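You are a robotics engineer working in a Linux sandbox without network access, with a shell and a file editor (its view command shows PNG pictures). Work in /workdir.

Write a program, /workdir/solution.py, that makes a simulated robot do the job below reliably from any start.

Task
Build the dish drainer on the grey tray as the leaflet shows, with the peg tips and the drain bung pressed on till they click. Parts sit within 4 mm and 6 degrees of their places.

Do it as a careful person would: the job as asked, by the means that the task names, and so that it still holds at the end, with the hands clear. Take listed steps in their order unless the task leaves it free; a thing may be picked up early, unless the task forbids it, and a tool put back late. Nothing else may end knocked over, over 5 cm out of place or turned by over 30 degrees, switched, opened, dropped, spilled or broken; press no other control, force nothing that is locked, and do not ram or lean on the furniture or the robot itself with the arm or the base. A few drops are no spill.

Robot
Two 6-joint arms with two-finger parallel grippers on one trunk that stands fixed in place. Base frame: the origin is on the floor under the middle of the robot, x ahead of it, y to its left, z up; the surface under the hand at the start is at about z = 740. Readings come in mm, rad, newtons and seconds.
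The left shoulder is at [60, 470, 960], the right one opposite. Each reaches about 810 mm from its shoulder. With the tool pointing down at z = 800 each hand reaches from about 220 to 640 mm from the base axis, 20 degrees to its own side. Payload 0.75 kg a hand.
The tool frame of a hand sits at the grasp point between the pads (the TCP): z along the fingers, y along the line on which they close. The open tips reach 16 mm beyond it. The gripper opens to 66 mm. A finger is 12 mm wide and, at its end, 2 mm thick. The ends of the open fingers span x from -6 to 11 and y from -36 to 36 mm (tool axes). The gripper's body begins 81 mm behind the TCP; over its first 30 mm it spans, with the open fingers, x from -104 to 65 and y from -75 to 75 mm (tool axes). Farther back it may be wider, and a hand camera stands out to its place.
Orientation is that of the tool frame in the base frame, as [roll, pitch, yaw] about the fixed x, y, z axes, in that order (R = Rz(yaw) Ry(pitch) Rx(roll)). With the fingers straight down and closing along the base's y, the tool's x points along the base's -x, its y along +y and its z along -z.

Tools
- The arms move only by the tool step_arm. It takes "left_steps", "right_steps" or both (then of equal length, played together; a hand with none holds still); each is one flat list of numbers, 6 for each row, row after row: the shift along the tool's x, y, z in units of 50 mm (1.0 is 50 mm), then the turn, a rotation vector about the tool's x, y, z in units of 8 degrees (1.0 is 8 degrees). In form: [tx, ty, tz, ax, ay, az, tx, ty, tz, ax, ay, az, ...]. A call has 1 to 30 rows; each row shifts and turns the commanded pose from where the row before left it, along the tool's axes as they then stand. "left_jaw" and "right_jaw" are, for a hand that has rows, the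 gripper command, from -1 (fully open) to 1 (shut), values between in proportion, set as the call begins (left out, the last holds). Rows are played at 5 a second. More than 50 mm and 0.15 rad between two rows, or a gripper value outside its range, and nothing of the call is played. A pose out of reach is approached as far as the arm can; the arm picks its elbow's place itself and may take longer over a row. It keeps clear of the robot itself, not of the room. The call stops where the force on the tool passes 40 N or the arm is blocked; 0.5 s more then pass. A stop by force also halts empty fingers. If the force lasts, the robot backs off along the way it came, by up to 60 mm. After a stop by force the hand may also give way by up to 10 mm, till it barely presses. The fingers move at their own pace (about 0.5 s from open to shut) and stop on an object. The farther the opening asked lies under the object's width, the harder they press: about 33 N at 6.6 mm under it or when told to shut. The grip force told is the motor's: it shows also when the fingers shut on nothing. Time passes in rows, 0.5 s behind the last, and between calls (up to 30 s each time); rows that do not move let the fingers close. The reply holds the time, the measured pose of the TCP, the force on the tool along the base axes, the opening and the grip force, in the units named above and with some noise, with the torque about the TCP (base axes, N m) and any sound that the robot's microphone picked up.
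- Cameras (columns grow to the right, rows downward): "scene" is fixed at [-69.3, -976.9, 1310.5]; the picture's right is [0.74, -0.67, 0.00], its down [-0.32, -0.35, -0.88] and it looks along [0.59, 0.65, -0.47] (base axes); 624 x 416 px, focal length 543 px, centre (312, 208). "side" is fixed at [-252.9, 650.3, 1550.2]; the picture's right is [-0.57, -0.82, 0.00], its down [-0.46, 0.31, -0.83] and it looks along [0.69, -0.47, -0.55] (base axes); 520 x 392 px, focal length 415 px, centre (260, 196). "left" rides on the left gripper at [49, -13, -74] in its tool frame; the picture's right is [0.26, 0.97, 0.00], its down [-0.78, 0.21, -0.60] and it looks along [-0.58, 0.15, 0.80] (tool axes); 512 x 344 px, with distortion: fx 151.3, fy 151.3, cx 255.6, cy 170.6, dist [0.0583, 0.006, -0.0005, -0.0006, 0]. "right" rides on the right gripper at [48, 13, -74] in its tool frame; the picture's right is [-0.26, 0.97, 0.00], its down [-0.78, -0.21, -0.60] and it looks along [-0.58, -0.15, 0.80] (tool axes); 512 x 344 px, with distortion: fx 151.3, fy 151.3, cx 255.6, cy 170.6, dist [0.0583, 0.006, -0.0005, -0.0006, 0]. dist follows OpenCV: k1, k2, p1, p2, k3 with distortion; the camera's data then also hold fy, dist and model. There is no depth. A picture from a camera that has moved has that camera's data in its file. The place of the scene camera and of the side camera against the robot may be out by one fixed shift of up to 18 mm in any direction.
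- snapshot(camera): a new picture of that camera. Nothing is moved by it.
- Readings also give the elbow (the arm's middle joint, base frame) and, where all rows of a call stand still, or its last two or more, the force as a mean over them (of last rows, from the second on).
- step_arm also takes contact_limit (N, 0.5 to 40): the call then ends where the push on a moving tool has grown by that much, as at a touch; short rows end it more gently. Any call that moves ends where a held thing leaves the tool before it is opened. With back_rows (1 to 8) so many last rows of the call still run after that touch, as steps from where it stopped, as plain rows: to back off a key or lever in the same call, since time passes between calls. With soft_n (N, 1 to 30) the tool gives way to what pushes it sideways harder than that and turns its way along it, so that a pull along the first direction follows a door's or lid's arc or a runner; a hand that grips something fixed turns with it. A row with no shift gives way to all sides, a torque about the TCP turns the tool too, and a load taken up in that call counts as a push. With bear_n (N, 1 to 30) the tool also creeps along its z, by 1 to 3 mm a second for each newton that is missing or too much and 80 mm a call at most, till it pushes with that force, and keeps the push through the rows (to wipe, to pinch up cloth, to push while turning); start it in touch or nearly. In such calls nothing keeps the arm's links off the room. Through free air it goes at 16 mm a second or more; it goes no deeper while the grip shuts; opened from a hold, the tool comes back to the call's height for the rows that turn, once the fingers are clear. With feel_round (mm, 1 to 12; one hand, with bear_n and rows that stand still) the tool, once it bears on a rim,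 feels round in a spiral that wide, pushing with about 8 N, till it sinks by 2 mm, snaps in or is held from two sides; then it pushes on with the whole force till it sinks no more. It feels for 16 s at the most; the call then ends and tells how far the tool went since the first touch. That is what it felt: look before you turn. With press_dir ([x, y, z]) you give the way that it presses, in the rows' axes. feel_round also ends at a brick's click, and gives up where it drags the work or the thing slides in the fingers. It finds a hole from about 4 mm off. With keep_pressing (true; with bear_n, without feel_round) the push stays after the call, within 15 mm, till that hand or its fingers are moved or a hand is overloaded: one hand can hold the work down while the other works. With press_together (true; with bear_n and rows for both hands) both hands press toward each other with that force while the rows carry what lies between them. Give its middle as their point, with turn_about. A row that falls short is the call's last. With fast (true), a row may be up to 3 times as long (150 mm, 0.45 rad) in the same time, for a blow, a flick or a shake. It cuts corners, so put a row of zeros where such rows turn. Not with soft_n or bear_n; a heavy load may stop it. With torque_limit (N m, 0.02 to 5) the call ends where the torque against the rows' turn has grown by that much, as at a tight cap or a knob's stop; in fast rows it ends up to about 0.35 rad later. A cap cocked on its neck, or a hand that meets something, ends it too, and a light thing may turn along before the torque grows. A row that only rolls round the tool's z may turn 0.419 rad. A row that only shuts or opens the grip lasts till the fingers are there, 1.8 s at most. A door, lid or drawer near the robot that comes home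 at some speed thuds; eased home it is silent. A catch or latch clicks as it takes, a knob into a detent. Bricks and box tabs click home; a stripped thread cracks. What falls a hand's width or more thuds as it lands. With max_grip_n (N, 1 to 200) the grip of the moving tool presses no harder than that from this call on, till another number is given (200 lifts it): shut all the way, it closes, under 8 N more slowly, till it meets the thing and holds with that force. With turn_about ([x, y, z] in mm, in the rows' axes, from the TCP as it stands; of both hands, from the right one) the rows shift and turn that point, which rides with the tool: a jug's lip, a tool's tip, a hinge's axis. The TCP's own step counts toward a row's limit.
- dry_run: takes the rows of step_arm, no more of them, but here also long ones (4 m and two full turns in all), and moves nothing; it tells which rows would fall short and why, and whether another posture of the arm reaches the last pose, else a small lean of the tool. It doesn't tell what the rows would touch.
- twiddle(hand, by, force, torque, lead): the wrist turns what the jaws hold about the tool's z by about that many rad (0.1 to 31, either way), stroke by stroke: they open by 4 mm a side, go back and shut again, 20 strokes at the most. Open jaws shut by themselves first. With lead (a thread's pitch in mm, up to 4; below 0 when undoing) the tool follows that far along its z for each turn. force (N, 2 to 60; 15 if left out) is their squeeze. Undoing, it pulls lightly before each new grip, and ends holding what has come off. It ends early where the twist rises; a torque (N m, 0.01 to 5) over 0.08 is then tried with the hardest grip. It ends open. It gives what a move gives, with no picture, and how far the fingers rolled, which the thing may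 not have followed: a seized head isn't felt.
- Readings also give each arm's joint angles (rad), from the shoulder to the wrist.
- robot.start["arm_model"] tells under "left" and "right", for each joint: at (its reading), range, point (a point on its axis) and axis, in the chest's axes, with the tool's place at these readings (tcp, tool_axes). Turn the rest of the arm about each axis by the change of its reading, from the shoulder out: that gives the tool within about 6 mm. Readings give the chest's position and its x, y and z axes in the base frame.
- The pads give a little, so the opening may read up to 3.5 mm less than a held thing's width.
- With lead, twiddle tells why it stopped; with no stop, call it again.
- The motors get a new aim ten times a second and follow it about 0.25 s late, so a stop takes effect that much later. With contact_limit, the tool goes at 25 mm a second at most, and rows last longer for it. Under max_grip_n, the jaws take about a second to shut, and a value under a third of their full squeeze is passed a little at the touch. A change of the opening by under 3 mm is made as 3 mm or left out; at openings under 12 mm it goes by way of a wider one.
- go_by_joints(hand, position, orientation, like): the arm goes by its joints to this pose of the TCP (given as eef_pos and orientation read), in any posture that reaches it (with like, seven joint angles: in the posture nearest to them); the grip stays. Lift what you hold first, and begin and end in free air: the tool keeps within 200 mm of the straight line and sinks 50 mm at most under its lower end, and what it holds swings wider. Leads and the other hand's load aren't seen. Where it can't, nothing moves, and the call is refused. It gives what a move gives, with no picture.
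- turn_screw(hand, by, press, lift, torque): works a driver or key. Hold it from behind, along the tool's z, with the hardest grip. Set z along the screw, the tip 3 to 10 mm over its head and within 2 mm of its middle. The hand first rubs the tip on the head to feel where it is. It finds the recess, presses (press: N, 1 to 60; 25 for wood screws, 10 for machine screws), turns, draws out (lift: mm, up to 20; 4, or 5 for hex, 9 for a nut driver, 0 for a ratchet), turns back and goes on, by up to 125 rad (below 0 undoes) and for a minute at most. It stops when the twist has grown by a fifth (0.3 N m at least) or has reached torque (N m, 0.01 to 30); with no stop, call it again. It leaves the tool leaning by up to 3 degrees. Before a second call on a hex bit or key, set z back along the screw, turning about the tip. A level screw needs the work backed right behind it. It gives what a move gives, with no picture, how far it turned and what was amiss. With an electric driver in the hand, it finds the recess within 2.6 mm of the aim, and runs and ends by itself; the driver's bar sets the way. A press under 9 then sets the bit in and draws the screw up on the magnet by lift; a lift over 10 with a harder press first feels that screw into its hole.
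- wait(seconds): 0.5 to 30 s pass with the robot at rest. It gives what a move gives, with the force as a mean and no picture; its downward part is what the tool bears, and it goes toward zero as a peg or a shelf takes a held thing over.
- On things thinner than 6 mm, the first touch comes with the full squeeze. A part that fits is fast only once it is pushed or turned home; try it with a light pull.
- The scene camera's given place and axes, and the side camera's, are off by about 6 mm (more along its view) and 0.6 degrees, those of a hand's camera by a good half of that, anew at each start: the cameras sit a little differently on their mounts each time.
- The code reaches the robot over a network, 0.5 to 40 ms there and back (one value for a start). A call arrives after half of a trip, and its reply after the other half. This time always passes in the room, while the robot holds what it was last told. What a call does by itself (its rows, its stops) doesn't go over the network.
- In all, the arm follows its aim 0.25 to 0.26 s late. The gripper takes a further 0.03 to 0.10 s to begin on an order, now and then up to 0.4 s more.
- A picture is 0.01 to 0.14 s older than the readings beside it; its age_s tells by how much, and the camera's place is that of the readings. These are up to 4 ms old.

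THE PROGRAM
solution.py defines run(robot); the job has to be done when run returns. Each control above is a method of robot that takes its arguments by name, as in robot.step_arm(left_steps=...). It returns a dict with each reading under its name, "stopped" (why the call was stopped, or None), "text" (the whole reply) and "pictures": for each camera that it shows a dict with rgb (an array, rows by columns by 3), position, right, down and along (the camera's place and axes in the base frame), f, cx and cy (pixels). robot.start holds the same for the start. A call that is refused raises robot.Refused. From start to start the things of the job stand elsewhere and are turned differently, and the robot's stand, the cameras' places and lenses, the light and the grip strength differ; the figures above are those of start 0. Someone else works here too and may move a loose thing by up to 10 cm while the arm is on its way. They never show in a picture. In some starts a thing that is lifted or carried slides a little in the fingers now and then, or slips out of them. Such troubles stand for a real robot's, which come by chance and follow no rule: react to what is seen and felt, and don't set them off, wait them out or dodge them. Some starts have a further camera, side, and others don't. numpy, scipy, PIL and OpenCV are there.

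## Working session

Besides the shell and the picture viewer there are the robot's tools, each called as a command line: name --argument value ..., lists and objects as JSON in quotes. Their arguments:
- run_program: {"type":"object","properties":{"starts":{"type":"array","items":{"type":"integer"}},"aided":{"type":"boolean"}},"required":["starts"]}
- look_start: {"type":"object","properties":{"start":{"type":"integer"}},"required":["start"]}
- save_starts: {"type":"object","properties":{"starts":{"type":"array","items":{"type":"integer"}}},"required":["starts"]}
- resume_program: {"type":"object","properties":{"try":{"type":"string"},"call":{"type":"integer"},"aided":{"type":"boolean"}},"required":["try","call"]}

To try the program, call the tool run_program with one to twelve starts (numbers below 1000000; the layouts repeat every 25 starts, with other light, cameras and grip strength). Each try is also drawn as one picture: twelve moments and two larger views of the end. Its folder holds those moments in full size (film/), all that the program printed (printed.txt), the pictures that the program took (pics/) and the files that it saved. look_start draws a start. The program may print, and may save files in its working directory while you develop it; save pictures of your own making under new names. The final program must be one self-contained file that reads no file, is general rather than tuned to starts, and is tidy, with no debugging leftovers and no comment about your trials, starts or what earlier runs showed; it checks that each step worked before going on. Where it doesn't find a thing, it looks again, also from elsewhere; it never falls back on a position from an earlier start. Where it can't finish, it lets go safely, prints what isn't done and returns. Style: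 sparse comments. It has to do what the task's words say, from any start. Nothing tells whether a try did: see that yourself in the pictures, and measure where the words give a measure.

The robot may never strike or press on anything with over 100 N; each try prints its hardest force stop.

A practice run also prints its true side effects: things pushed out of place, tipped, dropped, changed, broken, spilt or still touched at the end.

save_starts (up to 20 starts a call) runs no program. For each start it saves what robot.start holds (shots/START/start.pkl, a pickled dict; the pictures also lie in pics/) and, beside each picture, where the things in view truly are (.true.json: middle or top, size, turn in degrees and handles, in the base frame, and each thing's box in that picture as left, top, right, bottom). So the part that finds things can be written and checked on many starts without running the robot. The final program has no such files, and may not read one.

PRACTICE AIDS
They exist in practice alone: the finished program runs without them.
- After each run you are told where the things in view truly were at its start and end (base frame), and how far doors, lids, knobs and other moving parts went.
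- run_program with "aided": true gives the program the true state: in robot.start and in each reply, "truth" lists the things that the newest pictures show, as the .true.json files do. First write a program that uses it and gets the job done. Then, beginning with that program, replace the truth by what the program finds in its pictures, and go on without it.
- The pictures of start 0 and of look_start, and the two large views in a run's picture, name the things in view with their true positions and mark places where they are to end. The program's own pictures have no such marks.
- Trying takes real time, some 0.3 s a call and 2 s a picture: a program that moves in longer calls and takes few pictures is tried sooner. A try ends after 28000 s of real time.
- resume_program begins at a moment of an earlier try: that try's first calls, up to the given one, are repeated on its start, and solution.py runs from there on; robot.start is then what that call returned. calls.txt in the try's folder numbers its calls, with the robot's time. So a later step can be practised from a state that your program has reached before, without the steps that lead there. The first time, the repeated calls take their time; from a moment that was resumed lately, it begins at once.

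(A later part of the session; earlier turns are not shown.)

```bash
cd /workdir; cat dev/src/e_find.py dev/src/h_world.py
```

```text
def lying(kind, turn):
    """The pose in which a thing, turned so, touches a surface at height 0."""
    T = pose(turn=turn)
    marks, probes = moved_marks(SHAPES[kind].marks, T), SHAPES[kind].probes
    lowest = min(marks[:, 2].min(), (carry(T, probes[:, :3])[:, 2] - probes[:, 3]).min())
    middle = (marks[:, :3].min(0) + marks[:, :3].max(0)) / 2
    return pose((-middle[0], -middle[1], -lowest)) @ T


RESTS = {kind: [(lying(kind, EX * tilt * DEG), span) for tilt, span in ways] for kind, ways in {
    'tray': [(0, FULL)], 'hoop rail': [(0, np.pi), (90, np.pi)], 'peg rail': [(0, np.pi), (90, np.pi)],
    'hoop': [(90, FULL)], 'peg': [(90, np.pi)], 'tip': [(0, 0), (180, 0), (90, FULL)], 'bung': [(0, 0), (180, 0), (90, FULL)],
    'cup': [(0, 0), (90, FULL)], 'strainer': [(0, 0), (100.5, FULL)]}.items()}
RESTS.update(bench=[(pose(), 30 * DEG)], holder=[(lying('holder', 0 * EX), 90 * DEG)])
PROPPED = {'hoop': [(lying('hoop', EX * tilt * DEG), FULL) for tilt in (12, 22, 30, 38, 45, 52, 58, 64, 70, 76, 83)],
           'peg': [(lying('peg', EX * tilt * DEG), FULL) for tilt in (62, 68, 74, 80, 85)]}
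SNAPPING = ('tip', 'bung')
ROUND = SNAPPING + ('cup', 'strainer')
LEANS = {kind: [(pose(turn=EZ * yaw) @ lying(kind, EX * tilt * DEG), 0.04 * (tilt > 0) + 0.2 * (tilt > 120 and kind not in SNAPPING))
                for tilt in range(0, 181, 15) for yaw in np.linspace(0, FULL, int(23 * np.sin(tilt * DEG)) + 1, endpoint=False)]
         for kind in ROUND}
UNSEEN = 30
CHROMA = (np.eye(3) - 1 / 3) * np.sqrt(2) + 1 / (3 * np.sqrt(3))


def from_above(kind, rest, count):
    """Some of the edges that a thing at rest shows from above: points, outward bearings and tints."""
    marks, eye = SHAPES[kind].marks, np.array([1.0, 2, 1e4])
    points, along, tint, facing = outline(moved_marks(marks, rest), eye, EZ)
    shown = (facing > 0) & (np.abs(along[:, 2]) < 0.5) & ~hidden(eye, points, [placed(kind, rest, -0.3)])
    ways = (shown * np.sqrt(marks[:, 13]))[:, None] * along[:, :2] ** 2
    share = np.cumsum(ways @ ways.sum(0) ** -0.5)
    pick = np.searchsorted(share, (np.arange(count) + 0.5) / count * share[-1])
    return points[pick], np.arctan2(-along[pick, 0], along[pick, 1]), np.where('rail' in kind, BRIGHT, tint[pick])


class Mosaic:
    """The edges of some frozen views, laid on level planes, in which things are sought."""

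    def __init__(self, views, low, high, cell=2.5):
        self.views, self.cell, self.layers, self.guesses = views, cell, {}, {}
        self.grid = np.moveaxis(np.mgrid[low[0]:high[0]:cell, low[1]:high[1]:cell], 0, -1).astype(np.float32)

    def layer(self, z):
        """At each cell: the edges' mean doubled direction, their mean change of colour, and if it was seen."""
        if z not in self.layers:
            points = np.dstack([self.grid, np.full(self.grid.shape[:2], z, np.float32)])
            total, weights = np.zeros(points.shape[:2] + (14,), np.float32), np.zeros(points.shape[:2], np.float32)
            for view in self.views:
                seen = carry(inv(view.camera.T).astype(np.float32), points)
                pixels = view.project(seen).astype(np.float32)
                weight = cv2.remap(view.clear, pixels, None, cv2.INTER_NEAREST) * (seen[..., 2] > 20)
                if not weight.any():
                    continue
                weight = weight / (dot(seen, seen) / (view.focal[0] * (view.camera.T[2, 3] - z)) + 1) ** 3
                flat = cv2.remap(np.log(smoothed(view) + 40) @ CHROMA.astype(np.float32), pixels, None, cv2.INTER_LINEAR)
                flat = cv2.GaussianBlur(flat, (0, 0), 0.6)
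                gx, gy = (cv2.Sobel(flat, cv2.CV_32F, i, 1 - i, scale=1 / 8) for i in (0, 1))
                xx, yy = dot(gx, gx)[..., None], dot(gy, gy)[..., None]
                faint, bold = (1 / np.sqrt(xx + yy + floor ** 2) for floor in (0.03, 0.2))
                total += np.dstack([(xx - yy) * faint ** 2, 2 * dot(gx, gy)[..., None] * faint ** 2,
                                    gx * faint, gy * faint, gx * bold, gy * bold]) * weight[..., None]
                weights += weight
            self.layers[z] = np.moveaxis(total * 127 / (weights[..., None] + 1e-9), -1, 0).round().astype(np.int8, order='C'), weights > 0
        return self.layers[z]

    def response(self, z, bearing, tint):
        """From 0 to 255 at each cell: how much it is like an edge with that outward bearing and tint."""
        fields, seen = self.layer(z)

        def mixed(first, weights):
            return sum(field * np.float32(weight / 127) for field, weight in zip(fields[first:], weights))

        strength = np.maximum(mixed(0, [np.cos(2 * bearing), np.sin(2 * bearing)]), 0)
        agrees = mixed(8 if tint == RED else 2, -np.outer([np.cos(bearing), np.sin(bearing)], unit(TINTS[tint] @ CHROMA)).ravel())
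        strength = agrees if tint == RED else strength * (0.8 if tint == ANY else np.clip(0.55 + 1.5 * agrees, 0.1, 1))
        return np.where(seen, np.uint8(strength.clip(0, 1) * 255), np.uint8(UNSEEN))

    def seek(self, kind, rest, span, floor, count, allowed=1):
        """The likeliest poses of a thing that lies so on a surface at that height, with their scores."""
        points, bearings, tints = from_above(kind, rest, 120 if kind in ('tray', 'bench') else 56)
        radius = norm(points[:, :2]).max()
        pad, (rows, columns) = int(radius / self.cell) + 2, self.grid.shape[:2]
        heights = np.round((points[:, 2] + floor) / 4) * 4
        best, best_yaw, maps = np.zeros((rows, columns), np.float32), np.zeros((rows, columns), np.float32), {}
        for yaw in np.linspace(-span / 2, span / 2, int(span * radius / self.cell / 1.3) + 1, endpoint=False):
            cells = np.round(carry(pose(turn=EZ * yaw), points)[:, :2] / self.cell).astype(int) + pad
            total = np.zeros((rows, columns), np.uint16)
            for (i, j), z, sector, tint in zip(cells, heights, np.round((bearings + yaw) / FULL * 24) % 24, tints):
                if (z, sector, tint) not in maps:
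                    maps[z, sector, tint] = np.pad(self.response(z, sector * FULL / 24, tint), pad, constant_values=UNSEEN)
                total += maps[z, sector, tint][i:i + rows, j:j + columns]
            best_yaw[total > best] = yaw
            np.maximum(best, total, out=best)
        best *= allowed / np.float32(255 * len(points))
        found = []
        for _ in range(count):
            i, j = np.unravel_index(best.argmax(), best.shape)
            found.append((best[i, j], pose((*self.grid[i, j], floor), EZ * best_yaw[i, j]) @ rest))
            near = (self.grid - self.grid[i, j]) @ about(2, best_yaw[i, j])[:2, :2]
            best[(np.abs(near) < np.maximum(np.abs(points[:, :2]).max(0) * 0.6, 12)).all(-1)] = 0
        return found
DOWN = pose(turn=EY * np.pi)
LOOSE = {'cup': 1, 'strainer': 1, 'peg rail': 1, 'hoop rail': 2, 'tip': 3, 'bung': 1}
SEARCH_LOW, SEARCH_HIGH = np.array([-360, -860]), np.array([190, 230])


def hand_pose(place, yaw=0, lean=0, toward=0):
    """The tool pointing down, turned by yaw and then leaning its tip toward a bearing; in degrees."""
    axis = np.array([np.sin(toward * DEG), -np.cos(toward * DEG), 0])
    return pose(place, axis * lean * DEG) @ pose(turn=EZ * yaw * DEG) @ DOWN


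def middle(thing):
    return carry(thing.T, thing.shape.middle)


def may_roll(thing):
    return thing.kind in ROUND and abs(thing.T[2, 2]) < 0.5


def spine(kind):
    """Points well inside a thing."""
    if kind == 'hoop':
        return np.array([(0, 0, HOOP_TOP)] + [(x, 0, z) for x in (-HOOP_HALF, HOOP_HALF) for z in (28, 45, 62)])
    return SHAPES[kind].middle + np.linspace(-70, 70, 5)[:, None] * EX * ('rail' in kind)


def clearance(others, kind, T):
    """How far the inside of a thing at that pose is from the others; a hoop's wire may cross something at one point."""
    return np.sort(others.distance(carry(T, spine(kind))))[int(kind == 'hoop')]


def held_up(others, kind, T, slack=0):
    """If a slender thing touches something else with more than its foot."""
    probes = SHAPES[kind].probes[SHAPES[kind].probes[:, 2] > 17]
    return (others.distance(carry(T, probes[:, :3])) - probes[:, 3] - probes[:, 2] / 14).min() < slack


def inside(T, points, low, high):
    """How far inside a rectangle of a level frame the points lie."""
    local = (points[..., :2] - T[:2, 3]) @ T[:2, :2]
    return np.minimum(local - low, high - local).min(-1)


class World(Chart):
    """The map of the robot, the bench and the parts."""

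    def __init__(self, robot):
        super().__init__()
        self.robot, self.arms, self.sockets, self.handled, self.clicks = robot, [], [], set(), 0
        self.left, self.right = self.arms = [Arm(self, hand) for hand in ('left', 'right')]
        self.mat = Thing(self, 'mat', None, pose(), np.ones(6))
        self.holder = Thing(self, 'holder', self.mat, pose(), [0.7, 0.7, 0.1, 0.0005, 0.0005, 0.003])
        for kind, slots in (('hoop', HOOP_SLOTS), ('peg', PEG_SLOTS)):
            for T in slots:
                Thing(self, kind, self.holder, T, [0.5, 0.5, 0.2, 0.01, 0.01, 0.005])
                self.sockets.append((kind, self.holder, T))
        self.tray = self.tray_place = None

    def picture(self, camera):
        return self.robot.snapshot(camera=camera)['pictures'][camera]

    def call(self, tool, **arguments):
        reply = getattr(self.robot, tool)(**arguments)
        self.clicks += 'snap' in reply['text']
        for arm in self.arms:
            arm.read(reply)
        return reply

    def other(self, arm):
        return self.left if arm is self.right else self.right

    def parts(self, kind):
        return [thing for thing in self.things if thing.kind == kind]

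    def family(self, things):
        """The things and all that rests on them."""
        carried = [t for t in self.things if t.parent in things and t not in things and not t.lost]
        return self.family(list(things) + carried) if carried else list(things)

    def known(self, without=()):
        """The loose things whose places are known."""
        found = self.family([self.mat] + [arm.held for arm in self.arms if arm.held])
        return [t for t in found[1:] if t not in without]

    def on_mat(self, points):
        return inside(self.mat.T, points, MAT_LOW, MAT_HIGH)

    def over_tray(self, points):
        return inside(self.tray.T, points, -TRAY_HALF, TRAY_HALF) > 0

    def find_bench(self, camera):
        """Places the mat and the packing block roughly, by a fixed camera."""
        picture = self.picture(camera)
        view = View(picture, SimpleNamespace(T=camera_pose(picture)))
        T = Mosaic([view], (100, -950), (850, 550), 5).seek('bench', *RESTS['bench'][0], MAT_Z, 1)[0][1]
        self.mat.attach(None, T, [15, 15, 1, 0.0005, 0.0005, 0.015])

    def freeze(self, view):
        """A view to seek things in: what the known things explain is left out."""
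        shown = self.visible(view, [self.mat] + self.known())
        return view.frozen(self.mat, np.vstack([view.trace(marks, inv(view.camera.T) @ t.T)[1] for t, marks in shown.items()]))

    def calibrate(self, arm, views, things):
        """Learns an arm's errors from pictures it has taken, and returns those that agree with the map, frozen."""
        now, agreed = arm.reading, []
        for view in views:
            arm.turn_to(view.reading)
            if self.register(view, things):
                agreed.append(view)
        frozen = []
        for view in agreed:
            arm.turn_to(view.reading)
            self.fit(view, things, spreads=(1.5, 1, 1), keep=False)
            frozen.append(self.freeze(view))
        arm.turn_to(now)
        return frozen

    def find_mount(self, arm, views):
        """Places the hand camera by the fingers, which stay sharp in the mean of its pictures."""
        view = copy.copy(views[0])
        view.rgb = sum(v.rgb / len(views) for v in views)
        return self.register(view, arm.fingers, good=1, least=0.55, tries=4)

    def best_views(self, thing, views, T, count):
        """The views that show most of a thing at that pose, and how much of it each would show."""
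        shown = [2 * view.trace(thing.shape.marks[::2], inv(view.camera.T) @ T)[3].sum() for view in views]
        return {views[i]: shown[i] for i in np.argsort(shown)[::-1][:count] if shown[i] > 4}

    def judge(self, thing, views, T, tilt=0, parent=None):
        """Fits a thing near a guessed pose, and tells how well it matches."""
        sigma = [2.5, 2.5, 0.3, 0.001, 0.001, 0.03] + np.array([7, 7, 22, 1, 1, 0.3]) * tilt
        back = inv((parent or self.mat).T)
        thing.attach(parent or self.mat, back @ T, sigma, carry(back @ T, thing.shape.middle))
        results, views = [], self.best_views(thing, views, T, 4)
        for view in views:
            moved = self.search(view, [thing], 700) if tilt and not results else None
            self.fit(view, [thing], moved, (3, 2, 1.5, 1))
            results.append(copy.copy(thing))
        dark = np.mean([view.darkness(thing) for view in views]) if thing.kind == 'bung' and views else 1
        return quality(results) * min(sum(result.shown for result in results) / (0.5 * sum(views.values()) + 1e-6), 1) * (0.4 + 0.6 * dark)

    def guesses(self, kind, mosaic, others, propped=False):
        """Poses in which the mosaic may show a thing of that kind, the likeliest first, with a doubt for each."""
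        if (kind, propped) not in mosaic.guesses:
            mosaic.guesses[kind, propped] = [
                [(score, 0.08 * (number > 0 or propped) + 0.04 * (height > 0), self.top_outward(kind, T))
                 for score, T in mosaic.seek(kind, rest, span, self.mat.T[2, 3] + height, 10, allowed) if score > 0]
                for number, (rest, span) in enumerate((PROPPED if propped else RESTS)[kind]) for height, allowed in self.floors(kind, mosaic.grid)]
        ranked = []
        for peaks in mosaic.guesses[kind, propped]:
            free = [peak for peak in peaks if clearance(others, kind, peak[2]) > 2 - 2 * propped
                    and (not propped or held_up(others, kind, peak[2], 4))]
            ranked += [(0.03 * rank + doubt * (1 + ('rail' in kind)) - score, doubt, T) for rank, (score, doubt, T) in enumerate(free)]
        return [entry[1:] for entry in sorted(ranked, key=lambda entry: entry[0])]

    def floors(self, kind, grid):
        """The heights at which things can lie, and where."""
        on_table = (inside(self.mat.T, grid, (-305, -1200), (600, 1200)) > 0) & (kind not in ('tray', 'holder'))
        floors = [(0, self.on_mat(grid) > -15), (TABLE_Z - MAT_Z, on_table & (self.on_mat(grid) < 25))]
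        if kind in self.handled:
            on_tray = self.over_tray(grid)
            floors += [(FLOOR, on_tray), (HOLDER_Z, inside(self.holder.T, grid, HOLDER_LOW, HOLDER_HIGH) > 0), (FLOOR + 22, on_tray)]
        return [(height, allowed) for height, allowed in floors if allowed.any()]

    def top_outward(self, kind, T):
        """A rail on its side is taken to have rolled off the mat."""
        flipped = 'rail' in kind and np.diff(self.on_mat(carry(T, np.outer([-20, 40], EZ))))[0] > 1
        return T @ spin(EX * np.pi, SHAPES[kind].middle) if flipped and T[2, 2] < 0.5 else T

    def postures(self, thing, views, T):
        """Out of all the ways a round thing can lean, the likeliest at the place of pose T, with a doubt for each."""
        point, views = carry(T, thing.shape.middle), self.best_views(thing, views, T, 3)
        shifts = np.mgrid[-6:7, -6:7, :1].reshape(3, -1).T * (1.2 + thing.shape.size / 30)
        found = []
        for (height, _), (rest, doubt) in itertools.product(self.floors(thing.kind, point[None]), LEANS[thing.kind]) if views else ():
            T = pose((*point[:2], self.mat.T[2, 3] + height)) @ rest
            votes, shown = map(sum, zip(*(view.votes(thing.kind, T, shifts, 1.6) for view in views)))
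            found.append((votes.max() / (shown + 3) - doubt / 2, doubt, pose(shifts[votes.argmax()]) @ T))
        chosen = []
        for _, doubt, T in sorted(found, key=lambda entry: -entry[0]):
            if len(chosen) < 7 and all(T[:3, 2] @ other[:3, 2] < 0.95 or norm(T[:3, 3] - other[:3, 3]) > 7 for _, other in chosen):
                chosen.append((doubt, T))
        return chosen

    def find(self, thing, mosaic, enough=0.8):
        """Seeks a lost thing in all the ways it can lie, and leaves it where it matches best; returns how well."""
        known, results = self.known(self.family([thing])), []
        others = Solid(known + [placed('room', self.mat.T)] + [placed('rim', t.T) for t in known if t is self.tray])

        def weigh(doubt, T, tilt=0, parent=None):
            by_leaflet = thing.kind in SNAPPING and carry(inv(self.mat.T), T[:3, 3])[0] > 85
            score = self.judge(thing, mosaic.views, T, tilt, parent) - doubt - 0.2 * by_leaflet
            afloat = thing.kind in PROPPED and tilt > 0.1 and not held_up(others, thing.kind, thing.T)
            free = parent or clearance(others, thing.kind, thing.T) > 0 and not afloat
            results.append((score * bool(free), thing.T, self.save()))

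        def best():
            return max(results, key=lambda result: result[0])

        weigh(0, thing.T, 0.01, None if thing.parent is self.mat else thing.parent)
        for T in [owner.T @ local for kind, owner, local in self.sockets if kind == thing.kind]:
            if clearance(others, thing.kind, T) > 0:
                weigh(0.05, T, 0.03)
        for i, guess in enumerate(self.guesses(thing.kind, mosaic, others)[:10]):
            if i < 3 or best()[0] < 0.9:
                weigh(*guess)
        for guess in self.guesses(thing.kind, mosaic, others, True)[:40] if thing.kind in PROPPED and best()[0] < 0.9 else ():
            weigh(*guess, 0.12)
        places = []
        for _, T, _ in sorted(results, key=lambda result: -result[0]) if thing.kind not in ('tray', 'holder') else ():
            if len(places) < 3 and all(norm(carry(T, thing.shape.middle) - carry(other, thing.shape.middle)) > 15 for other in places):
                places.append(T)
                if best()[0] < 0.95:
                    weigh(0.04 + 0.06 * (thing.kind not in ROUND) + 0.06 * (T[2, 2] < 0.8), T, 0.2)
        for T in places:
            for doubt, leaning in self.postures(thing, mosaic.views, T) if thing.kind in ROUND and best()[0] < enough else ():
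                weigh(doubt, leaning, 0.08)
            enough = min(enough, 0.8)
        self.restore(best()[2])
        thing.loosen([1, 1, 0, 0, 0, 0.01])
        return best()[0]
```

```bash
cd /workdir; cat dev/src/j_moves.py
```

```text
SWEEPS = {'right': [((-176, -280, 240), 0, 0, 0), ((-86, -250, 210), 15, 15, 0), ((-86, -110, 230), 70, 25, 60),
                    ((-245, -200, 190), 30, 0, 0), ((-255, -400, 190), 0, 0, 0), ((-136, -380, 160), -80, 10, -60),
                    ((-250, -600, 190), -20, 0, 0), ((-46, -560, 190), 20, 15, 0), ((20, -700, 190), 0, 20, -10),
                    ((-190, -680, 160), 0, 15, -90)],
          'left': [((-176, 80, 250), 0, 0, 0), ((-96, 80, 230), -30, 25, -30), ((-226, 0, 210), -70, 10, -70),
                   ((-255, -60, 200), -10, 0, 0), ((-156, 170, 210), 50, 20, -20), ((-250, 130, 180), 0, 0, 0)]}
SQUEEZE = {'tip': 6, 'bung': 7, 'cup': 9}
SLIDE = [3, 0.3, 3, 0.02, 0.12, 0.02]
CREEP = np.array([0.1, 0.05, 0.1, 0.003, 0.015, 0.003])
TWIST, SWING = [0.3, 0.1, 0.3, 0.028, 0.035, 0.018], [5, 0.5, 5, 0.2, 0.3, 0.2]
NUDGE = [3, 3, 0.3, 0.002, 0.002, 0.025]


def cell_for(thing):
    return 4 if thing.kind in ('tray', 'holder') else 2.5


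class Setback(Exception):
    """A step did not work and is to be tried afresh."""


class Mover(Planner):
    """Single moves, looks and searches."""

    def checked(self, arm, reply):
        """Notices a lost load and a stopped move."""
        thing = arm.held
        if thing and arm.width < 0.4 * arm.grip.width:
            self.let_go(arm)
            thing.lost = True
            raise Setback(f'the {thing.kind} slipped out')
        if reply['stopped']:
            raise Setback('a move was stopped')

    def travel(self, arm, T, opening=None):
        for care in (1, 0.4, 0.1):
            path = self.route(arm, arm.links.solve(T), max(arm.width, opening or 0), care)
            if path:
                return self.checked(arm, arm.follow(path, opening))
        if T is arm.home or norm(arm.T[:3, 3] - arm.home[:3, 3]) < 60:
            raise Setback('no clear way')
        self.travel(arm, arm.home)
        self.travel(arm, T, opening)

    def glide(self, arm, T, step=12):
        self.checked(arm, arm.follow(arm.line(arm.T, T, step)))

    def jaws(self, arm, opening, force=200):
        return arm.play(arm.aim[None], opening, max_grip_n=force)

    def park(self, arm):
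        if norm(arm.T[:3, 3] - arm.home[:3, 3]) > 60:
            self.travel(arm, arm.home, None if arm.held else OPEN)

    def make_room(self, arm, point):
        """Parks the other arm if it is near the point."""
        other = self.other(arm)
        if np.sign(other.links.shoulder[1]) * (other.T[1, 3] - point[1]) < 330:
            self.park(other)

    def take_up(self, arm, thing, grip):
        """Enters in the map that the shut fingers hold the thing."""
        ideal, pinch = inv(grip.T), EZ * grip.depth
        local = inv(arm.T) @ thing.T @ nearest_turn(thing, arm.T @ ideal).T
        slide = pinch - carry(ideal @ inv(local), pinch)
        thing.attach(arm, pose(slide * [1, 0, 1]) @ ideal, [1, 0.6, 1, 0.03, 0.04, 0.03], pinch)
        arm.held, arm.grip, arm.misses, arm.setbacks = thing, grip, 0, 0
        self.handled.add(thing.kind)

    def let_go(self, arm):
        """Enters in the map that the held thing is loose again."""
        thing, arm.held = arm.held, None
        local, thing.shape = inv(self.mat.T) @ thing.T, SHAPES[thing.kind]
        thing.attach(self.mat, local, [1.5, 1.5, 1.5, 0.02, 0.02, 0.02], local[:3, 3])

    def refit(self, view, thing, sigma, tries=1):
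        """Fits a thing that may have shifted, with all on it: where it was, or farther off if that matches clearly better."""
        things, before = self.family([thing]), self.save()
        self.fit(view, things)
        plain, fitted, results = quality(things), self.save(), [(t.match, t.shown) for t in things]
        if plain > 0.9 and thing.parent not in self.arms:
            return
        self.restore(before)
        thing.loosen(sigma)
        if not self.register(view, things, 1.15, max(plain + 0.07, 0.66), tries + (plain < 0.8)):
            self.restore(fitted if plain > 0.55 else before)
            for t, result in zip(things, results):
                t.match, t.shown = result

    def amiss(self, thing, least, showing=0):
        """If enough of a thing and all on it should have shown in the last picture, and did not match."""
        things = self.family([thing])
        return sum(t.shown for t in things) >= showing and quality(things) < least

    def look(self, arm, *unsure):
        """Corrects the map by a new picture. Loose things that no longer match are sought nearby, or else noted as lost."""
        view = arm.snapshot()
        self.tray.loosen([0.15, 0.15, 0, 0, 0, 0.0007])
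        for thing in self.things:
            thing.match = thing.shown = 0
            if thing.parent in self.arms and thing.kind in SQUEEZE:
                thing.shape = squeezed(thing.kind, min(thing.parent.width / thing.parent.grip.width + 0.07, 1))
        known = [self.mat] + self.known(self.family(unsure))
        before = self.save()
        self.fit(view, known)
        odd = [t for t in known if t.parent is self.mat and self.amiss(t, 0.58, 14 + t.shape.size / 8)
               and norm(middle(t) - view.camera.T[:3, 3]) < 250 + t.shape.size / 2]
        if odd:
            self.restore(before)
            self.fit(view, [t for t in known if t not in self.family(odd)])
        for thing in odd + list(unsure):
            self.refit(view, thing, SLIDE if thing.parent in self.arms else NUDGE)
            if thing.parent in self.arms and thing.kind not in SNAPPING and self.amiss(thing, 0.55, 20):
                self.refit(view, thing, SWING, 4)
        for thing in odd:
            thing.lost = self.amiss(thing, 0.35 if thing is self.holder else 0.5)
        return view

    def visit(self, arm, T):
        """Goes to a pose for a look; tells if it could."""
        if strain(arm, T) < NEVER and self.scene(arm).gap(loaded(arm, OPEN), T) > 15:
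            try:
                self.travel(arm, T, None if arm.held else OPEN)
                return True
            except Setback:
                self.back_off(arm)
        return False

    def call_viewer(self, arm):
        """Brings the other hand up to watch the arm's load, since one camera cannot tell well how far off a thing is."""
        T = self.side_view(arm)
        return self.other(arm) if T is not None and self.visit(self.other(arm), T) else None

    def tour(self, arm, poses, look):
        """Goes to those poses that it can, and returns what look gives at each."""
        views = []
        for T in poses:
            T = arm.links.tool(arm.nearest(T))
            with contextlib.suppress(Setback):
                self.make_room(arm, T[:3, 3])
                if self.visit(arm, T):
                    views.append(look())
        return views

    def sweep(self, arm, scatter, look):
        """Pictures of the arm's side of the mat."""
        jitter = scatter * self.random.normal(size=(len(SWEEPS[arm.hand]), 3))
        return self.tour(arm, [hand_pose(carry(self.mat.T, np.add(place, (20 * x, 40 * y, 0))), yaw + 40 * turn, lean, toward)
                               for (place, yaw, lean, toward), (x, y, turn) in zip(SWEEPS[arm.hand], jitter)], look)

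    def views_of(self, point, distance, count, *unsure):
        """Frozen views of a point from different sides, taken by the arm that is best placed."""
        arm = min(self.arms, key=lambda arm: norm(point - arm.links.shoulder) + 120 * bool(arm.held))
        bearing = np.arctan2(*(point - arm.links.shoulder)[1::-1]) / DEG
        poses, scene, body = [], self.scene(), loaded(arm, OPEN)
        for turn in self.random.uniform(-15, 15) + np.array([0, -55, 55, -25, 25, -90, 90]):
            for lean, far in itertools.product((8, 25, 42), (0, 50, 100)):
                T = hand_pose(point, bearing + turn, lean, bearing + turn / 2) @ pose((-28, 0, -distance - far))
                if len(poses) < count and strain(arm, T) < 8 and scene.gap(body, T) > 20 and T[2, 3] > 800:
                    poses.append(T)
                    break
        return self.tour(arm, poses, lambda: self.freeze(self.look(arm, *unsure)))

    def confirm(self, thing, views):
        """Takes close pictures of where a lost thing seems to be, and tells if it is there."""
        point, thing.lost = middle(thing), True
        close = self.views_of(point, 45 + 0.45 * thing.shape.size, 2)
        views += close
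        reach = 25 + 0.7 * thing.shape.size
        mosaic = Mosaic(close, point - reach, point + reach, cell_for(thing))
        thing.lost = not close or self.find(thing, mosaic, 1.05 if thing.kind in SNAPPING else 0.85) < 0.66
        return not thing.lost

    def search_in(self, thing, views, low, high, mosaic=None):
        """Seeks a lost thing in the views; what is small or not plain is checked from close by."""
        for _ in range(3):
            fitness = self.find(thing, mosaic or Mosaic(views, low, high, cell_for(thing)))
            thing.lost, mosaic = fitness < 0.85 or thing.kind in SNAPPING, None
            if not thing.lost or fitness < 0.3 or self.confirm(thing, views):
                break
        return not thing.lost

    def locate(self, thing):
        """Finds a lost thing: near where it was, or else anywhere."""
        point, reach = np.r_[middle(thing)[:2], MAT_Z + 55 * (thing.kind in PROPPED)], 130 + 0.6 * thing.shape.size
        views = self.views_of(point, 130 + 0.2 * thing.shape.size, 3)
        if views and self.search_in(thing, views, point - reach, point + reach):
            return True
        for arm in self.arms:
            views += self.sweep(arm, 1, lambda: self.freeze(self.look(arm)))
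        return self.search_in(thing, views, self.mat.T[:2, 3] + SEARCH_LOW, self.mat.T[:2, 3] + SEARCH_HIGH)

    def back_off(self, arm):
        """Gets a hand out of touch after a mishap."""
        arm.anchor()
        if self.scene(arm).gap(loaded(arm, arm.width), arm.T) < 12:
            goal = raised(arm.T, 35) if arm.held else arm.T @ BACK
            arm.follow(arm.line(arm.T, arm.links.tool(arm.nearest(goal)), 10))
            arm.anchor()

    def get_bearings(self):
        """Learns the errors of both arms from the bench, and returns each hand's pictures of it."""
        for arm in self.arms:
            arm.anchor()
        cameras = [camera for camera in ('scene', 'side', 'scene') if camera in self.robot.start['pictures']]
        for attempt, camera in enumerate(cameras):
            self.find_bench(camera)
            pictures, agreed = {}, []
            for arm in self.arms:
                pictures[arm] = self.sweep(arm, min(attempt, 1), arm.snapshot)
                self.find_mount(arm, pictures[arm])
                agreed.append(self.calibrate(arm, pictures[arm], [self.mat, self.holder]))
            if min(map(len, agreed)) > 2:
                return pictures
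        raise Setback('the mat was not found')

    def survey(self):
        """Finds the tray and all loose parts."""
        pictures = self.get_bearings()

        def views(things):
            return [view for arm in self.arms for view in self.calibrate(arm, pictures[arm], things)]

        low, high = self.mat.T[:2, 3] + SEARCH_LOW, self.mat.T[:2, 3] + SEARCH_HIGH
        frozen = views([self.mat, self.holder])
        self.tray = self.unseen('tray')
        if self.search_in(self.tray, frozen, low, high) or self.locate(self.tray):
            self.tray.loosen([2, 2, 0, 0, 0, 0.01])
            frozen = views(self.family([self.mat]))
        self.tray_place, mosaic = self.tray.T, Mosaic(list(frozen), low, high)
        for kind, count in LOOSE.items():
            for _ in range(count):
                self.search_in(self.unseen(kind), frozen, low, high, mosaic)

    def unseen(self, kind):
        """A thing that is still to be found; the search begins at the middle of the mat."""
        thing = Thing(self, kind, self.mat, pose((-120, -350, 0)), np.ones(6))
        thing.lost = True
        return thing
```

```bash
cd /workdir; sed -n 1,250p dev/src/k_job.py
```

```text
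FEELERS = np.array([(0, 0), (0, 0)] + [(np.cos(k * FULL / 6), np.sin(k * FULL / 6)) for k in (0, 3, 1, 4, 5, 2)])
DEPTHS, FINE_DEPTHS = np.array([2.5, 5.5, 9, 14, 20, 28, 38, 48, 58]), np.array([-0.5, 1, 2.5, 4.5, 8, 14])
TRIES = 10


class Fitting:
    """Lowers what an arm holds into a seat, which it enters by the given travel."""

    def __init__(self, world, arm, seat, travel, on=()):
        self.world, self.arm, self.thing, self.seat, self.travel, self.clicks = world, arm, arm.held, seat, travel, world.clicks
        self.snaps, self.viewer, self.pegs = self.thing.kind in SNAPPING and travel > 0, None, [t for t in on if t.kind == 'peg']
        self.wiry = self.thing.kind == 'hoop' and travel > 0  # the lightest touch turns a wire in the fingers
        self.turn = inv(seat()) @ world.offers(arm, self.thing, seat(), travel + 12, [present_grip(arm)])[1][0] @ self.thing.local

    def tool(self, height, aside=(0, 0), lean=(0, 0, 0)):
        """The tool's pose that has the thing's foot so far over its seat."""
        T = pose((*aside, height)) @ self.seat() @ self.turn
        T = spin(lean, T[:3, 3]) @ T @ inv(self.thing.local)
        if strain(self.arm, T) >= NEVER and self.miss()[2] > self.travel:
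            raise Setback(f'the {self.thing.kind} is held badly')
        return T

    def miss(self):
        return self.thing.T[:3, 3] - self.seat()[:3, 3]

    def engaged(self):
        """If the thing has got far enough into the seat."""
        return self.miss()[2] < (0.86 * self.travel if self.snaps else np.clip(self.travel - 6, 6, 11))

    def watch(self):
        world = self.world
        self.thing.loosen(CREEP / 4)
        world.watch(self.arm, *[world.tray] * (self.travel > 0), self.thing)
        unseen = self.wiry and world.amiss(self.thing, 0.55)
        self.viewer = self.viewer or unseen and world.call_viewer(self.arm)
        if self.viewer:
            world.look(self.viewer, world.tray, self.thing)
        if unseen and self.viewer:
            world.look(self.arm, self.thing)
        if unseen and world.amiss(self.thing, 0.55):
            self.arm.setbacks += 1
            raise Setback(f'the {self.thing.kind} does not show where it should')
        for peg in self.pegs:
            if world.amiss(peg, 0.38, 18):
                peg.lost = True
                raise Setback('the peg is not where it was')
        if self.travel and slippage(self.arm) >= BADLY:
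            raise Setback(f'the {self.thing.kind} is held badly')

    def jostled(self):
        """Enters in the map that a touch may have shifted the thing and what it touched."""
        self.thing.loosen(TWIST if self.wiry else CREEP)
        self.world.tray.loosen([0.5, 0.5, 0, 0, 0, 0.003])
        for peg in self.pegs:
            peg.loosen([0, 0, 0, 0.015, 0.015, 0])

    def hover(self, aside, lean=(0, 0, 0)):
        """Comes to rest just over the seat's mouth."""
        self.arm.settle(self.tool(self.travel + 5, aside, lean), EZ * 6)
        self.watch()
        for _ in range(4):
            self.arm.settle(self.tool(self.travel + 2.5 + 0.5 * self.wiry + 6 * norm(lean), aside, lean), EZ * 6)
            if norm(self.miss()[:2] - aside) < (0.45 if self.travel else 3):
                break

    def sink(self, depths, aside, lean=(0, 0, 0), slack=2.2):
        """Goes down by steps till the thing stays behind."""
        for height in self.travel - depths:
            before = self.miss()[2]
            if height < before - 0.5:
                self.world.checked(self.arm, self.arm.advance(self.tool(height, aside, lean)))
                stuck = self.wiry or self.miss()[2] > min(self.travel - 1.5, before - 1)
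                if stuck and self.miss()[2] > height + (1.5 + 0.13 * (self.travel - height) if self.wiry else slack):
                    break

    def hook(self, number):
        """Dips the edge of a leaning foot into the hole, draws it against the hole's wall and rights it there."""
        arm, travel, scene, hand = self.arm, self.travel, self.world.scene(self.arm), hand_solid(self.arm.grip.opening)
        ways = about(2, np.arange(8) * FULL / 8)[:, :3, 0]
        tools = [spin(np.cross(EZ, way) * 10 * DEG, self.seat()[:3, 3] + EZ * travel) @ self.tool(travel) for way in ways]
        costs = np.array([strain(arm, T) + crowding(scene.gap(hand, T) - 4) for T in tools])
        way = ways[np.argmin(costs + min(number, 2) * self.world.random.random(8))]
        lean, short = np.cross(EZ, way) * 10 * DEG, -2.3 * way[:2]
        self.world.glide(arm, self.tool(travel + 11, short, lean))
        self.hover(short, lean)
        self.sink(np.array([0.5, 2, 3.5]), short, lean, 1.2)
        touch, mouth, shares = self.miss()[2], self.thing.T[:3, 3], np.r_[np.linspace(0, 1, 8), 1]
        for poses, drags in (([self.tool(touch - 1.5 * s, short * (1 - s), lean) for s in shares], shares),
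                             ([self.tool(touch - 1.5 - 4 * s, (0, 0), lean * (1 - s)) for s in shares], 1 - shares ** 2)):
            self.world.checked(arm, arm.bear_along(poses, np.outer(drags[1:], 2.4 * way) - 1.5 * EZ, mouth))
        arm.turning = np.sign(arm.links.solve(self.tool(travel - 8)) - arm.links.solve(self.tool(travel - 4)))

    def lower(self):
        """Tries gently, and a little aside each time, till the thing is in."""
        world, travel = self.world, self.travel
        world.come_over(self.arm, self.tool(travel + 12))
        world.travel(self.arm, self.tool(travel + 12))
        self.thing.loosen(CREEP)
        if self.snaps:
            self.viewer = world.call_viewer(self.arm)
        self.watch()
        if self.snaps:
            self.arm.anchor(self.tool(travel + 8))
            world.jaws(self.arm, 0)
            self.thing.loosen([0.5, 0.2, 1, 0.01, 0.02, 0.01])
        bearing = np.arctan2(*(self.arm.camera.T - self.thing.T)[1::-1, 3]) + 0.5 * self.arm.misses
        asides = (1.6 + 1.1 * (self.arm.misses % 2)) * FEELERS[:None if travel else 2] @ about(2, bearing)[:2, :2].T
        self.arm.misses += 1
        for number, aside in enumerate(asides):
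            if number == 2 and not self.viewer:
                world.glide(self.arm, self.tool(travel + 12), 5)
                self.viewer = world.call_viewer(self.arm)
                self.thing.loosen(np.divide(SLIDE, 3) * bool(self.viewer))
                self.watch()
            if self.thing.kind == 'peg':
                self.hook(number)
                aside = (0, 0)
            else:
                self.hover(aside)
            self.sink(np.r_[FINE_DEPTHS if self.wiry else DEPTHS[DEPTHS < travel - 2], travel + 0.5], aside)
            self.jostled()
            if self.engaged() and (self.press() if self.snaps else not travel or self.stands()):
                return
            if self.miss()[2] < travel - 4:
                world.glide(self.arm, self.tool(travel + 6), 5)
        raise Setback(f'the {self.thing.kind} did not go in')

    def stands(self):
        """Looks if the thing is really in, and has not given way in the fingers instead."""
        world, thing, before = self.world, self.thing, quality([self.thing])
        world.look(self.arm, world.tray, thing)
        shift, turn = offset(self.seat() @ nearest_turn(thing, self.seat()) @ pose(thing.shape.middle), thing.T @ pose(thing.shape.middle))
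        return not world.amiss(thing, max(0.55 * before, 0.55 * self.wiry)) and self.engaged() and norm(shift[:2]) < 3.5 and norm(turn) < 6 * DEG

    def press(self):
        """Presses straight down, harder and harder, unless the thing only stands on the rim; tells if it clicked."""
        world, arm, T, drift, heights = self.world, self.arm, self.tool(0), np.zeros(3), []
        for force in range(6, 31, 4):
            arm.advance(pose(-drift) @ raised(T, arm.T[2, 3] - T[2, 3] - 1), arm.push_for(-EZ * force, self.thing.T[:3, 3]))
            drift += (arm.T - T)[:3, 3] * [0.6, 0.6, 0]
            heights.append(self.miss()[2])
            on_rim = heights[0] > 7.5 or force == 14 and heights[-1] > max(heights[0] - 0.7, 5)
            if world.clicks > self.clicks or on_rim or heights[-1] < -4 or arm.force[2] > 33:
                break
        arm.anchor(raised(T, self.miss()[2]))
        self.jostled()
        if world.clicks == self.clicks and not on_rim:
            world.glide(arm, self.tool(self.travel + 12), 5)
            self.thing.loosen(SLIDE)
            raise Setback(f'the {self.thing.kind} did not click')
        return world.clicks > self.clicks


class Builder(Mover):
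    """The steps of the leaflet."""

    def __init__(self, robot):
        super().__init__(robot)
        self.steps, self.missing, self.clicked, self.failures = [], set(), set(), collections.Counter()

    def list_steps(self):
        """Each step has a kind of part, its seat on the tray, how far it goes in, and the steps that it rests on."""
        def steps(kind, seats, travel, on=()):
            seats = sorted(seats, key=lambda T: -norm(carry(self.tray.T, T[:3, 3]) - self.right.links.shoulder))
            return [SimpleNamespace(kind=kind, seat=T, travel=travel, on=list(on), part=None, tries=0) for T in seats]

        rails = steps('hoop rail', pose(HOOP_RAIL_SEATS), 17)
        peg_rail = steps('peg rail', [pose(PEG_RAIL_SEAT)], 17)
        hoops = steps('hoop', [pose(HOOP_RAIL_SEATS.mean(0) + EX * x, EZ * np.pi / 2) for x in HOOP_HOLES], 22, rails)
        pegs = steps('peg', [pose(PEG_RAIL_SEAT + EX * x) for x in PEG_HOLES], 24, peg_rail)
        tips = [steps('tip', [raised(peg.seat, 106.5)], 11.5, [peg])[0] for peg in pegs]
        bung = steps('bung', [pose(BUNG_SEAT)], 8.3)
        cup = steps('cup', [pose(CUP_SEAT)], 13)
        return rails + peg_rail + hoops + pegs + tips + bung + cup + steps('strainer', [raised(cup[0].seat, 4)], 68, cup)

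    def seat(self, step):
        """Where a step's part has to go, by where the parts under it really sit."""
        T = self.tray.T @ step.seat
        moves = [under.part.T @ inv(self.tray.T @ under.seat @ nearest_turn(under.part, self.tray.T @ under.seat)) for under in step.on]
        if step.kind == 'hoop':
            feet = [carry(move, carry(self.tray.T, np.array([step.seat[0, 3], under.seat[1, 3], 25])))
                    for move, under in zip(moves, step.on)]
            across = unit((feet[0] - feet[1]) * [1, 1, 0])
            return from_axes(np.r_[np.mean(feet, 0)[:2], T[2, 3]], across * np.sign(across @ T[:3, 0]),
                             np.cross(EZ, across) * np.sign(across @ T[:3, 0]), EZ)
        mouth = T[:3, 3] + EZ * step.travel
        return pose(carry(moves[0], mouth) - mouth) @ T if moves else T

    def sits(self, step, part):
        """If the part is in its place."""
        T = self.seat(step) @ nearest_turn(part, self.seat(step))
        shift = middle(part) - carry(T, part.shape.middle)
        axes = [2] if len(TURNS[part.kind]) > 2 else [0, 2]
        return norm(shift) < 4 and all(part.T[:3, i] @ T[:3, i] > np.cos(6 * DEG) for i in axes)

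    def pin(self, step, part):
        """Enters in the map that the part is in the step's seat, with the play that it has there."""
        T, parent = self.seat(step), step.on[0].part if len(step.on) == 1 else self.tray
        local = inv(parent.T) @ T @ nearest_turn(part, T)
        tilt = 0.002 if 'rail' in part.kind else 0.025 if part.kind in ('hoop', 'peg') else 0.012
        part.attach(parent, local, [0.3, 0.3, 0.8 if part.kind in SNAPPING else 0.2, tilt, tilt, 0.003], local[:3, 3])

    def watch(self, arm, *unsure):
        """Looks, and gives up the attempt if something is not where the map has it."""
        self.look(arm, *unsure)
        for thing in unsure:
            thing.lost = thing.parent not in self.arms and self.amiss(thing, 0.55)
        for thing in self.sought() + [t for t in unsure if t.lost]:
            raise Setback(f'the {thing.kind} is not where it was')

    def sought(self):
        """The lost things, the biggest first; low ones wait till the hands are empty, since a load blocks the view."""
        lost = [t for t in self.things if t.lost and t not in self.missing]
        busy = any(arm.held for arm in self.arms)
        return sorted((t for t in lost if not (busy and t.kind in SNAPPING)), key=lambda t: -t.shape.size)

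    def come_over(self, arm, T, opening=None):
        """Stops well above a pose, to see that the way down is free."""
        self.make_room(arm, T[:3, 3])
        if norm(arm.T[:3, 3] - T[:3, 3]) > 70:
            above = arm.links.tool(arm.nearest(raised(T, 55)))
            if strain(arm, above) < NEVER and self.scene(arm).gap(loaded(arm, opening or arm.width), above) > 8:
                self.travel(arm, above, opening)
                self.watch(arm, *filter(None, [arm.held]))

    def close_on(self, arm, thing, grip, relative):
        """Brings the open hand from close by to its pose relative to the thing, and shuts it."""
        for _ in range(2):
            self.watch(arm, thing)
            shift, _ = offset(arm.T, thing.T @ relative @ BACK)
            if norm(shift) < 4:
                break
            self.glide(arm, thing.T @ relative @ BACK)
        self.glide(arm, thing.T @ relative @ pose(-EZ * 12))
        self.look(arm, thing)
        arm.settle(thing.T @ relative, -arm.T[:3, 2] * 10)
        if norm(offset(arm.T, thing.T @ relative)[0]) > 1.5 and norm(arm.force) < 20:
            arm.settle(thing.T @ relative, -arm.T[:3, 2] * 6)
        if norm(offset(arm.T, thing.T @ relative)[0]) > (4.5 if thing.kind in SNAPPING else 9):
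            raise Setback(f'the hand cannot get at the {thing.kind}')
        arm.anchor(thing.T @ relative)
        self.jaws(arm, 0, SQUEEZE.get(thing.kind, 200))
        if not 0.4 * grip.width < arm.width < grip.width + 4:
            self.jaws(arm, grip.opening)
            thing.lost, thing.level = thing.parent not in self.arms, 1
            raise Setback(f'the grip missed the {thing.kind}')

    def grasp(self, thing, plan):
        arm, relative = plan.arm, inv(thing.T) @ plan.tool
        self.worn[arm, id(plan.grip)] += 1
```

```bash
cd /workdir; sed -n 250,480p dev/src/k_job.py
```

```text
        self.worn[arm, id(plan.grip)] += 1
        self.come_over(arm, thing.T @ relative @ BACK, plan.grip.opening)
        self.travel(arm, thing.T @ relative @ BACK, plan.grip.opening)
        thing.loosen([1, 1, 0.5, 0.005, 0.005, 0.01])
        self.close_on(arm, thing, plan.grip, relative)

    def slide_tray(self, plan):
        arm, tray = plan.arm, self.tray
        self.grasp(tray, plan)
        T = arm.T
        arm.follow(arm.line(T, plan.move @ T, 4), rest=3)
        self.jaws(arm, plan.grip.opening)
        shift, turn = offset(T, arm.T)
        tray.local = inv(self.mat.T) @ pose(shift * [1, 1, 0]) @ spin(turn * EZ, T[:3, 3]) @ tray.T
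        tray.loosen([3, 3, 0, 0, 0, 0.04])
        self.glide(arm, arm.T @ BACK)
        self.watch(arm, tray)

    def fetch(self, thing, plan):
        arm = plan.arm
        self.grasp(thing, plan)
        T, under = arm.T, self.family([self.tray]) if self.over_tray(middle(thing)) else [self.holder] * (thing.parent is self.holder)
        self.take_up(arm, thing, plan.grip)
        self.glide(arm, raised(T, 32), 8)
        self.look(arm, thing)
        if any(t.lost for t in under):
            self.glide(arm, T, 5)
            self.release(arm)
            raise Setback(f'the {thing.kind} is caught')

    def hand_over(self, thing, plan):
        giver, taker, passing = plan.arm, plan.passing.taker, plan.passing
        relative = nearest_turn(thing, giver.T @ inv(plan.grip.T)).T @ plan.grip.T @ inv(passing.giving) @ passing.taking
        self.worn[taker, id(passing.grip)] += 1.5
        self.make_room(giver, passing.giving[:3, 3])
        self.travel(giver, passing.giving)
        thing.loosen(CREEP)
        self.look(giver, thing)
        if self.whim and thing.kind == 'hoop' and self.call_viewer(giver):
            self.look(taker, thing)
        self.travel(taker, thing.T @ relative @ BACK, passing.grip.opening)
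        giver.anchor()
        self.close_on(taker, thing, passing.grip, relative)
        self.jaws(giver, plan.grip.opening)
        giver.held = None
        self.take_up(taker, thing, passing.grip)
        self.glide(giver, giver.T @ BACK)
        self.look(taker, thing)
        self.park(giver)

    def release(self, arm):
        self.jaws(arm, arm.grip.opening)
        self.let_go(arm)

    def lay_down(self, arm, T, rest):
        """Lets go of what the hand holds at a pose, from which it comes to rest in another."""
        thing = arm.held
        Fitting(self, arm, lambda: T, 0).lower()
        self.release(arm)
        thing.local = inv(self.mat.T) @ rest @ inv(T) @ thing.T
        self.glide(arm, arm.T @ BACK)
        self.watch(arm, thing)

    def unload(self, arm):
        """Lays what the hand holds on a free spot of the mat, turned as it is."""
        thing, body = arm.held, loaded(arm, arm.grip.opening)
        spots, room = self.spots(thing)
        self.back_off(arm)
        for spot in spots[np.argsort(norm(spots - middle(thing)) - 10 * room.clip(max=30))[:40]]:
            T = pose(spot - middle(thing)) @ arm.T
            T = raised(T, spot[2] + 3 - (carry(T, body.probes[:, :3])[:, 2] - body.probes[:, 3]).min())
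            if max(strain(arm, T), strain(arm, raised(T, 40))) < NEVER and self.scene(arm).gap(body, T) > 2:
                self.make_room(arm, spot)
                self.travel(arm, raised(T, 40))
                self.glide(arm, T, 6)
                self.release(arm)
                thing.lost = True
                return self.glide(arm, raised(arm.T, 40))
        raise Setback(f'no room to lay the {thing.kind} down')

    def fit_in(self, arm, thing, step):
        fitting = Fitting(self, arm, lambda: self.seat(step), step.travel, [under.part for under in step.on])
        fitting.lower()
        if fitting.snaps:
            self.clicked.add(thing)
        short = fitting.miss()[2] > 3.5
        self.release(arm)
        self.pin(step, thing)
        self.tray.loosen([0.5, 0.5, 0, 0, 0, 0.003])
        self.glide(arm, arm.T @ BACK)
        self.look(arm, self.tray)
        if not fitting.snaps and (short or self.amiss(thing, 0.55) or not self.sits(step, thing)):
            self.recheck(step, thing)

    def recheck(self, step, part):
        """Looks from two more sides if a part is in its seat; if not, it is lost."""
        part.lost = True
        views = self.views_of(middle(part), 45 + 0.45 * part.shape.size, 2, self.tray)
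        self.pin(step, part)
        results = []
        for view in views:
            self.refit(view, part, [1, 1, 1, 0.04, 0.04, 0.01])
            results.append(copy.copy(part))
        part.lost = quality(results) < 0.5 or not self.sits(step, part)

    def free(self, kind):
        return [t for t in self.parts(kind) if not t.lost and all(t is not step.part for step in self.steps)]

    def attempt(self, step):
        """Gets a part to the step's seat, by as many stages as it takes."""
        for arm in self.arms:
            if arm.held and (arm.held.kind != step.kind or arm.setbacks > 2):
                self.unload(arm)
        free = [arm.held for arm in self.arms if arm.held] or sorted(self.free(step.kind), key=lambda t: (
            not self.sits(step, t), self.failures[t] > 3, t.parent is self.holder, self.failures[t], not may_roll(t), t.T[1, 3]))
        haul = free and free[0].parent not in self.arms and self.haul(free[0], lambda: self.seat(step), step.travel + 12)
        if haul:
            self.slide_tray(haul)
        for _ in range(6):
            thing, plan = next(((t, plan) for t in free for plan in [self.plan(t, self.seat(step), step.travel + 12)] if plan), (None, None))
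            if plan is None:
                self.missing -= set(self.parts(step.kind))
                step.tries += not free
                for t in free:
                    if t.parent in self.arms:
                        self.unload(t.parent)
                    t.lost = True
                raise Setback(f'no {step.kind} can be brought there')
            free = [thing]
            self.failures[thing] += 1
            if plan.arm.held is not thing:
                self.fetch(thing, plan)
            if hasattr(plan, 'passing'):
                self.hand_over(thing, plan)
            elif hasattr(plan, 'stop'):
                self.lay_down(plan.arm, plan.stop, plan.rest)
            else:
                return self.fit_in(plan.arm, thing, step)

    def recover(self):
        """Finds what was lost. Less is asked of a thing that shows poorly in this light."""
        for thing in self.sought():
            before = middle(thing)
            if not self.locate(thing):
                self.missing.add(thing)
            if thing.lost or norm(middle(thing) - before) < 3:
                thing.level = max(0.85 * thing.level, 0.6)

    def review(self):
        """Notes which steps are done, and returns those that are not."""
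        for step in self.steps:
            if step.part and (step.part.lost or step.part.parent in [self.mat, *self.arms]):
                step.part = None
            for part in self.free(step.kind) if not step.part and all(under.part for under in step.on) else ():
                if part.parent not in self.arms and self.sits(step, part) and (part in self.clicked or step.kind not in SNAPPING):
                    step.part = part
                    if part.parent is self.mat:
                        self.pin(step, part)
        return [step for step in self.steps if not step.part]

    def inspect(self):
        """Looks the drainer over once more; a part that does not show in its place is sought."""
        results = {step.part: [] for step in self.steps}

        def look():
            self.look(self.right, self.tray)
            for part in results:
                results[part].append(copy.copy(part))

        point = middle(self.tray) + EZ * 60
        bearing = np.arctan2(*(point - self.right.links.shoulder)[1::-1]) / DEG
        self.tour(self.right, [hand_pose(point, bearing + turn, 22, bearing + turn) @ pose((-28, 0, -150)) for turn in (-40, 0, 40)], look)
        for step in self.steps:
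            shots = results[step.part]
            if step.part not in self.clicked and quality(shots) < 0.45 and sum(shot.shown for shot in shots) > 25:
                self.recheck(step, step.part)

    def build(self):
        """Does the steps in their order, each till it is done or has failed too often."""
        self.survey()
        self.recover()
        self.steps, inspected, shaken = self.list_steps(), False, False
        self.sockets += [(step.kind, self.tray, step.seat) for step in self.steps if step.kind in PROPPED]
        for _ in range(TRIES * len(self.steps)):
            try:
                for arm in self.arms if shaken else ():
                    arm.setbacks += 1
                    self.back_off(arm)
                shaken = False
                self.recover()
                pending = self.review()
                if pending and pending[0].tries < TRIES:
                    self.whim, inspected = min(pending[0].tries, 3), False
                    if not pending[0].tries:
                        self.worn.clear()
                    pending[0].tries += 1
                    if self.tray.lost:
                        self.missing.discard(self.tray)
                    else:
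                        self.attempt(pending[0])
                elif pending or inspected:
                    break
                else:
                    self.inspect()
                    inspected = True
            except (Setback, ValueError, self.robot.Refused):
                shaken = True

    def finish(self):
        """Frees the hands and takes them away."""
        for arm in self.arms:
            for action in (self.back_off, self.unload, self.unload, self.park, self.back_off, self.park):
                if arm.held or action != self.unload:
                    with contextlib.suppress(Setback, self.robot.Refused):
                        action(arm)


def run(robot):
    builder = Builder(robot)
    try:
        builder.build()
    except Exception as error:
        print(f'Stopped: {error}')
    builder.finish()
    pending = [step.kind for step in builder.review()] if builder.steps else ['all steps']
    print('Not done: ' + ', '.join(pending) if pending else 'The drainer is built.')
```

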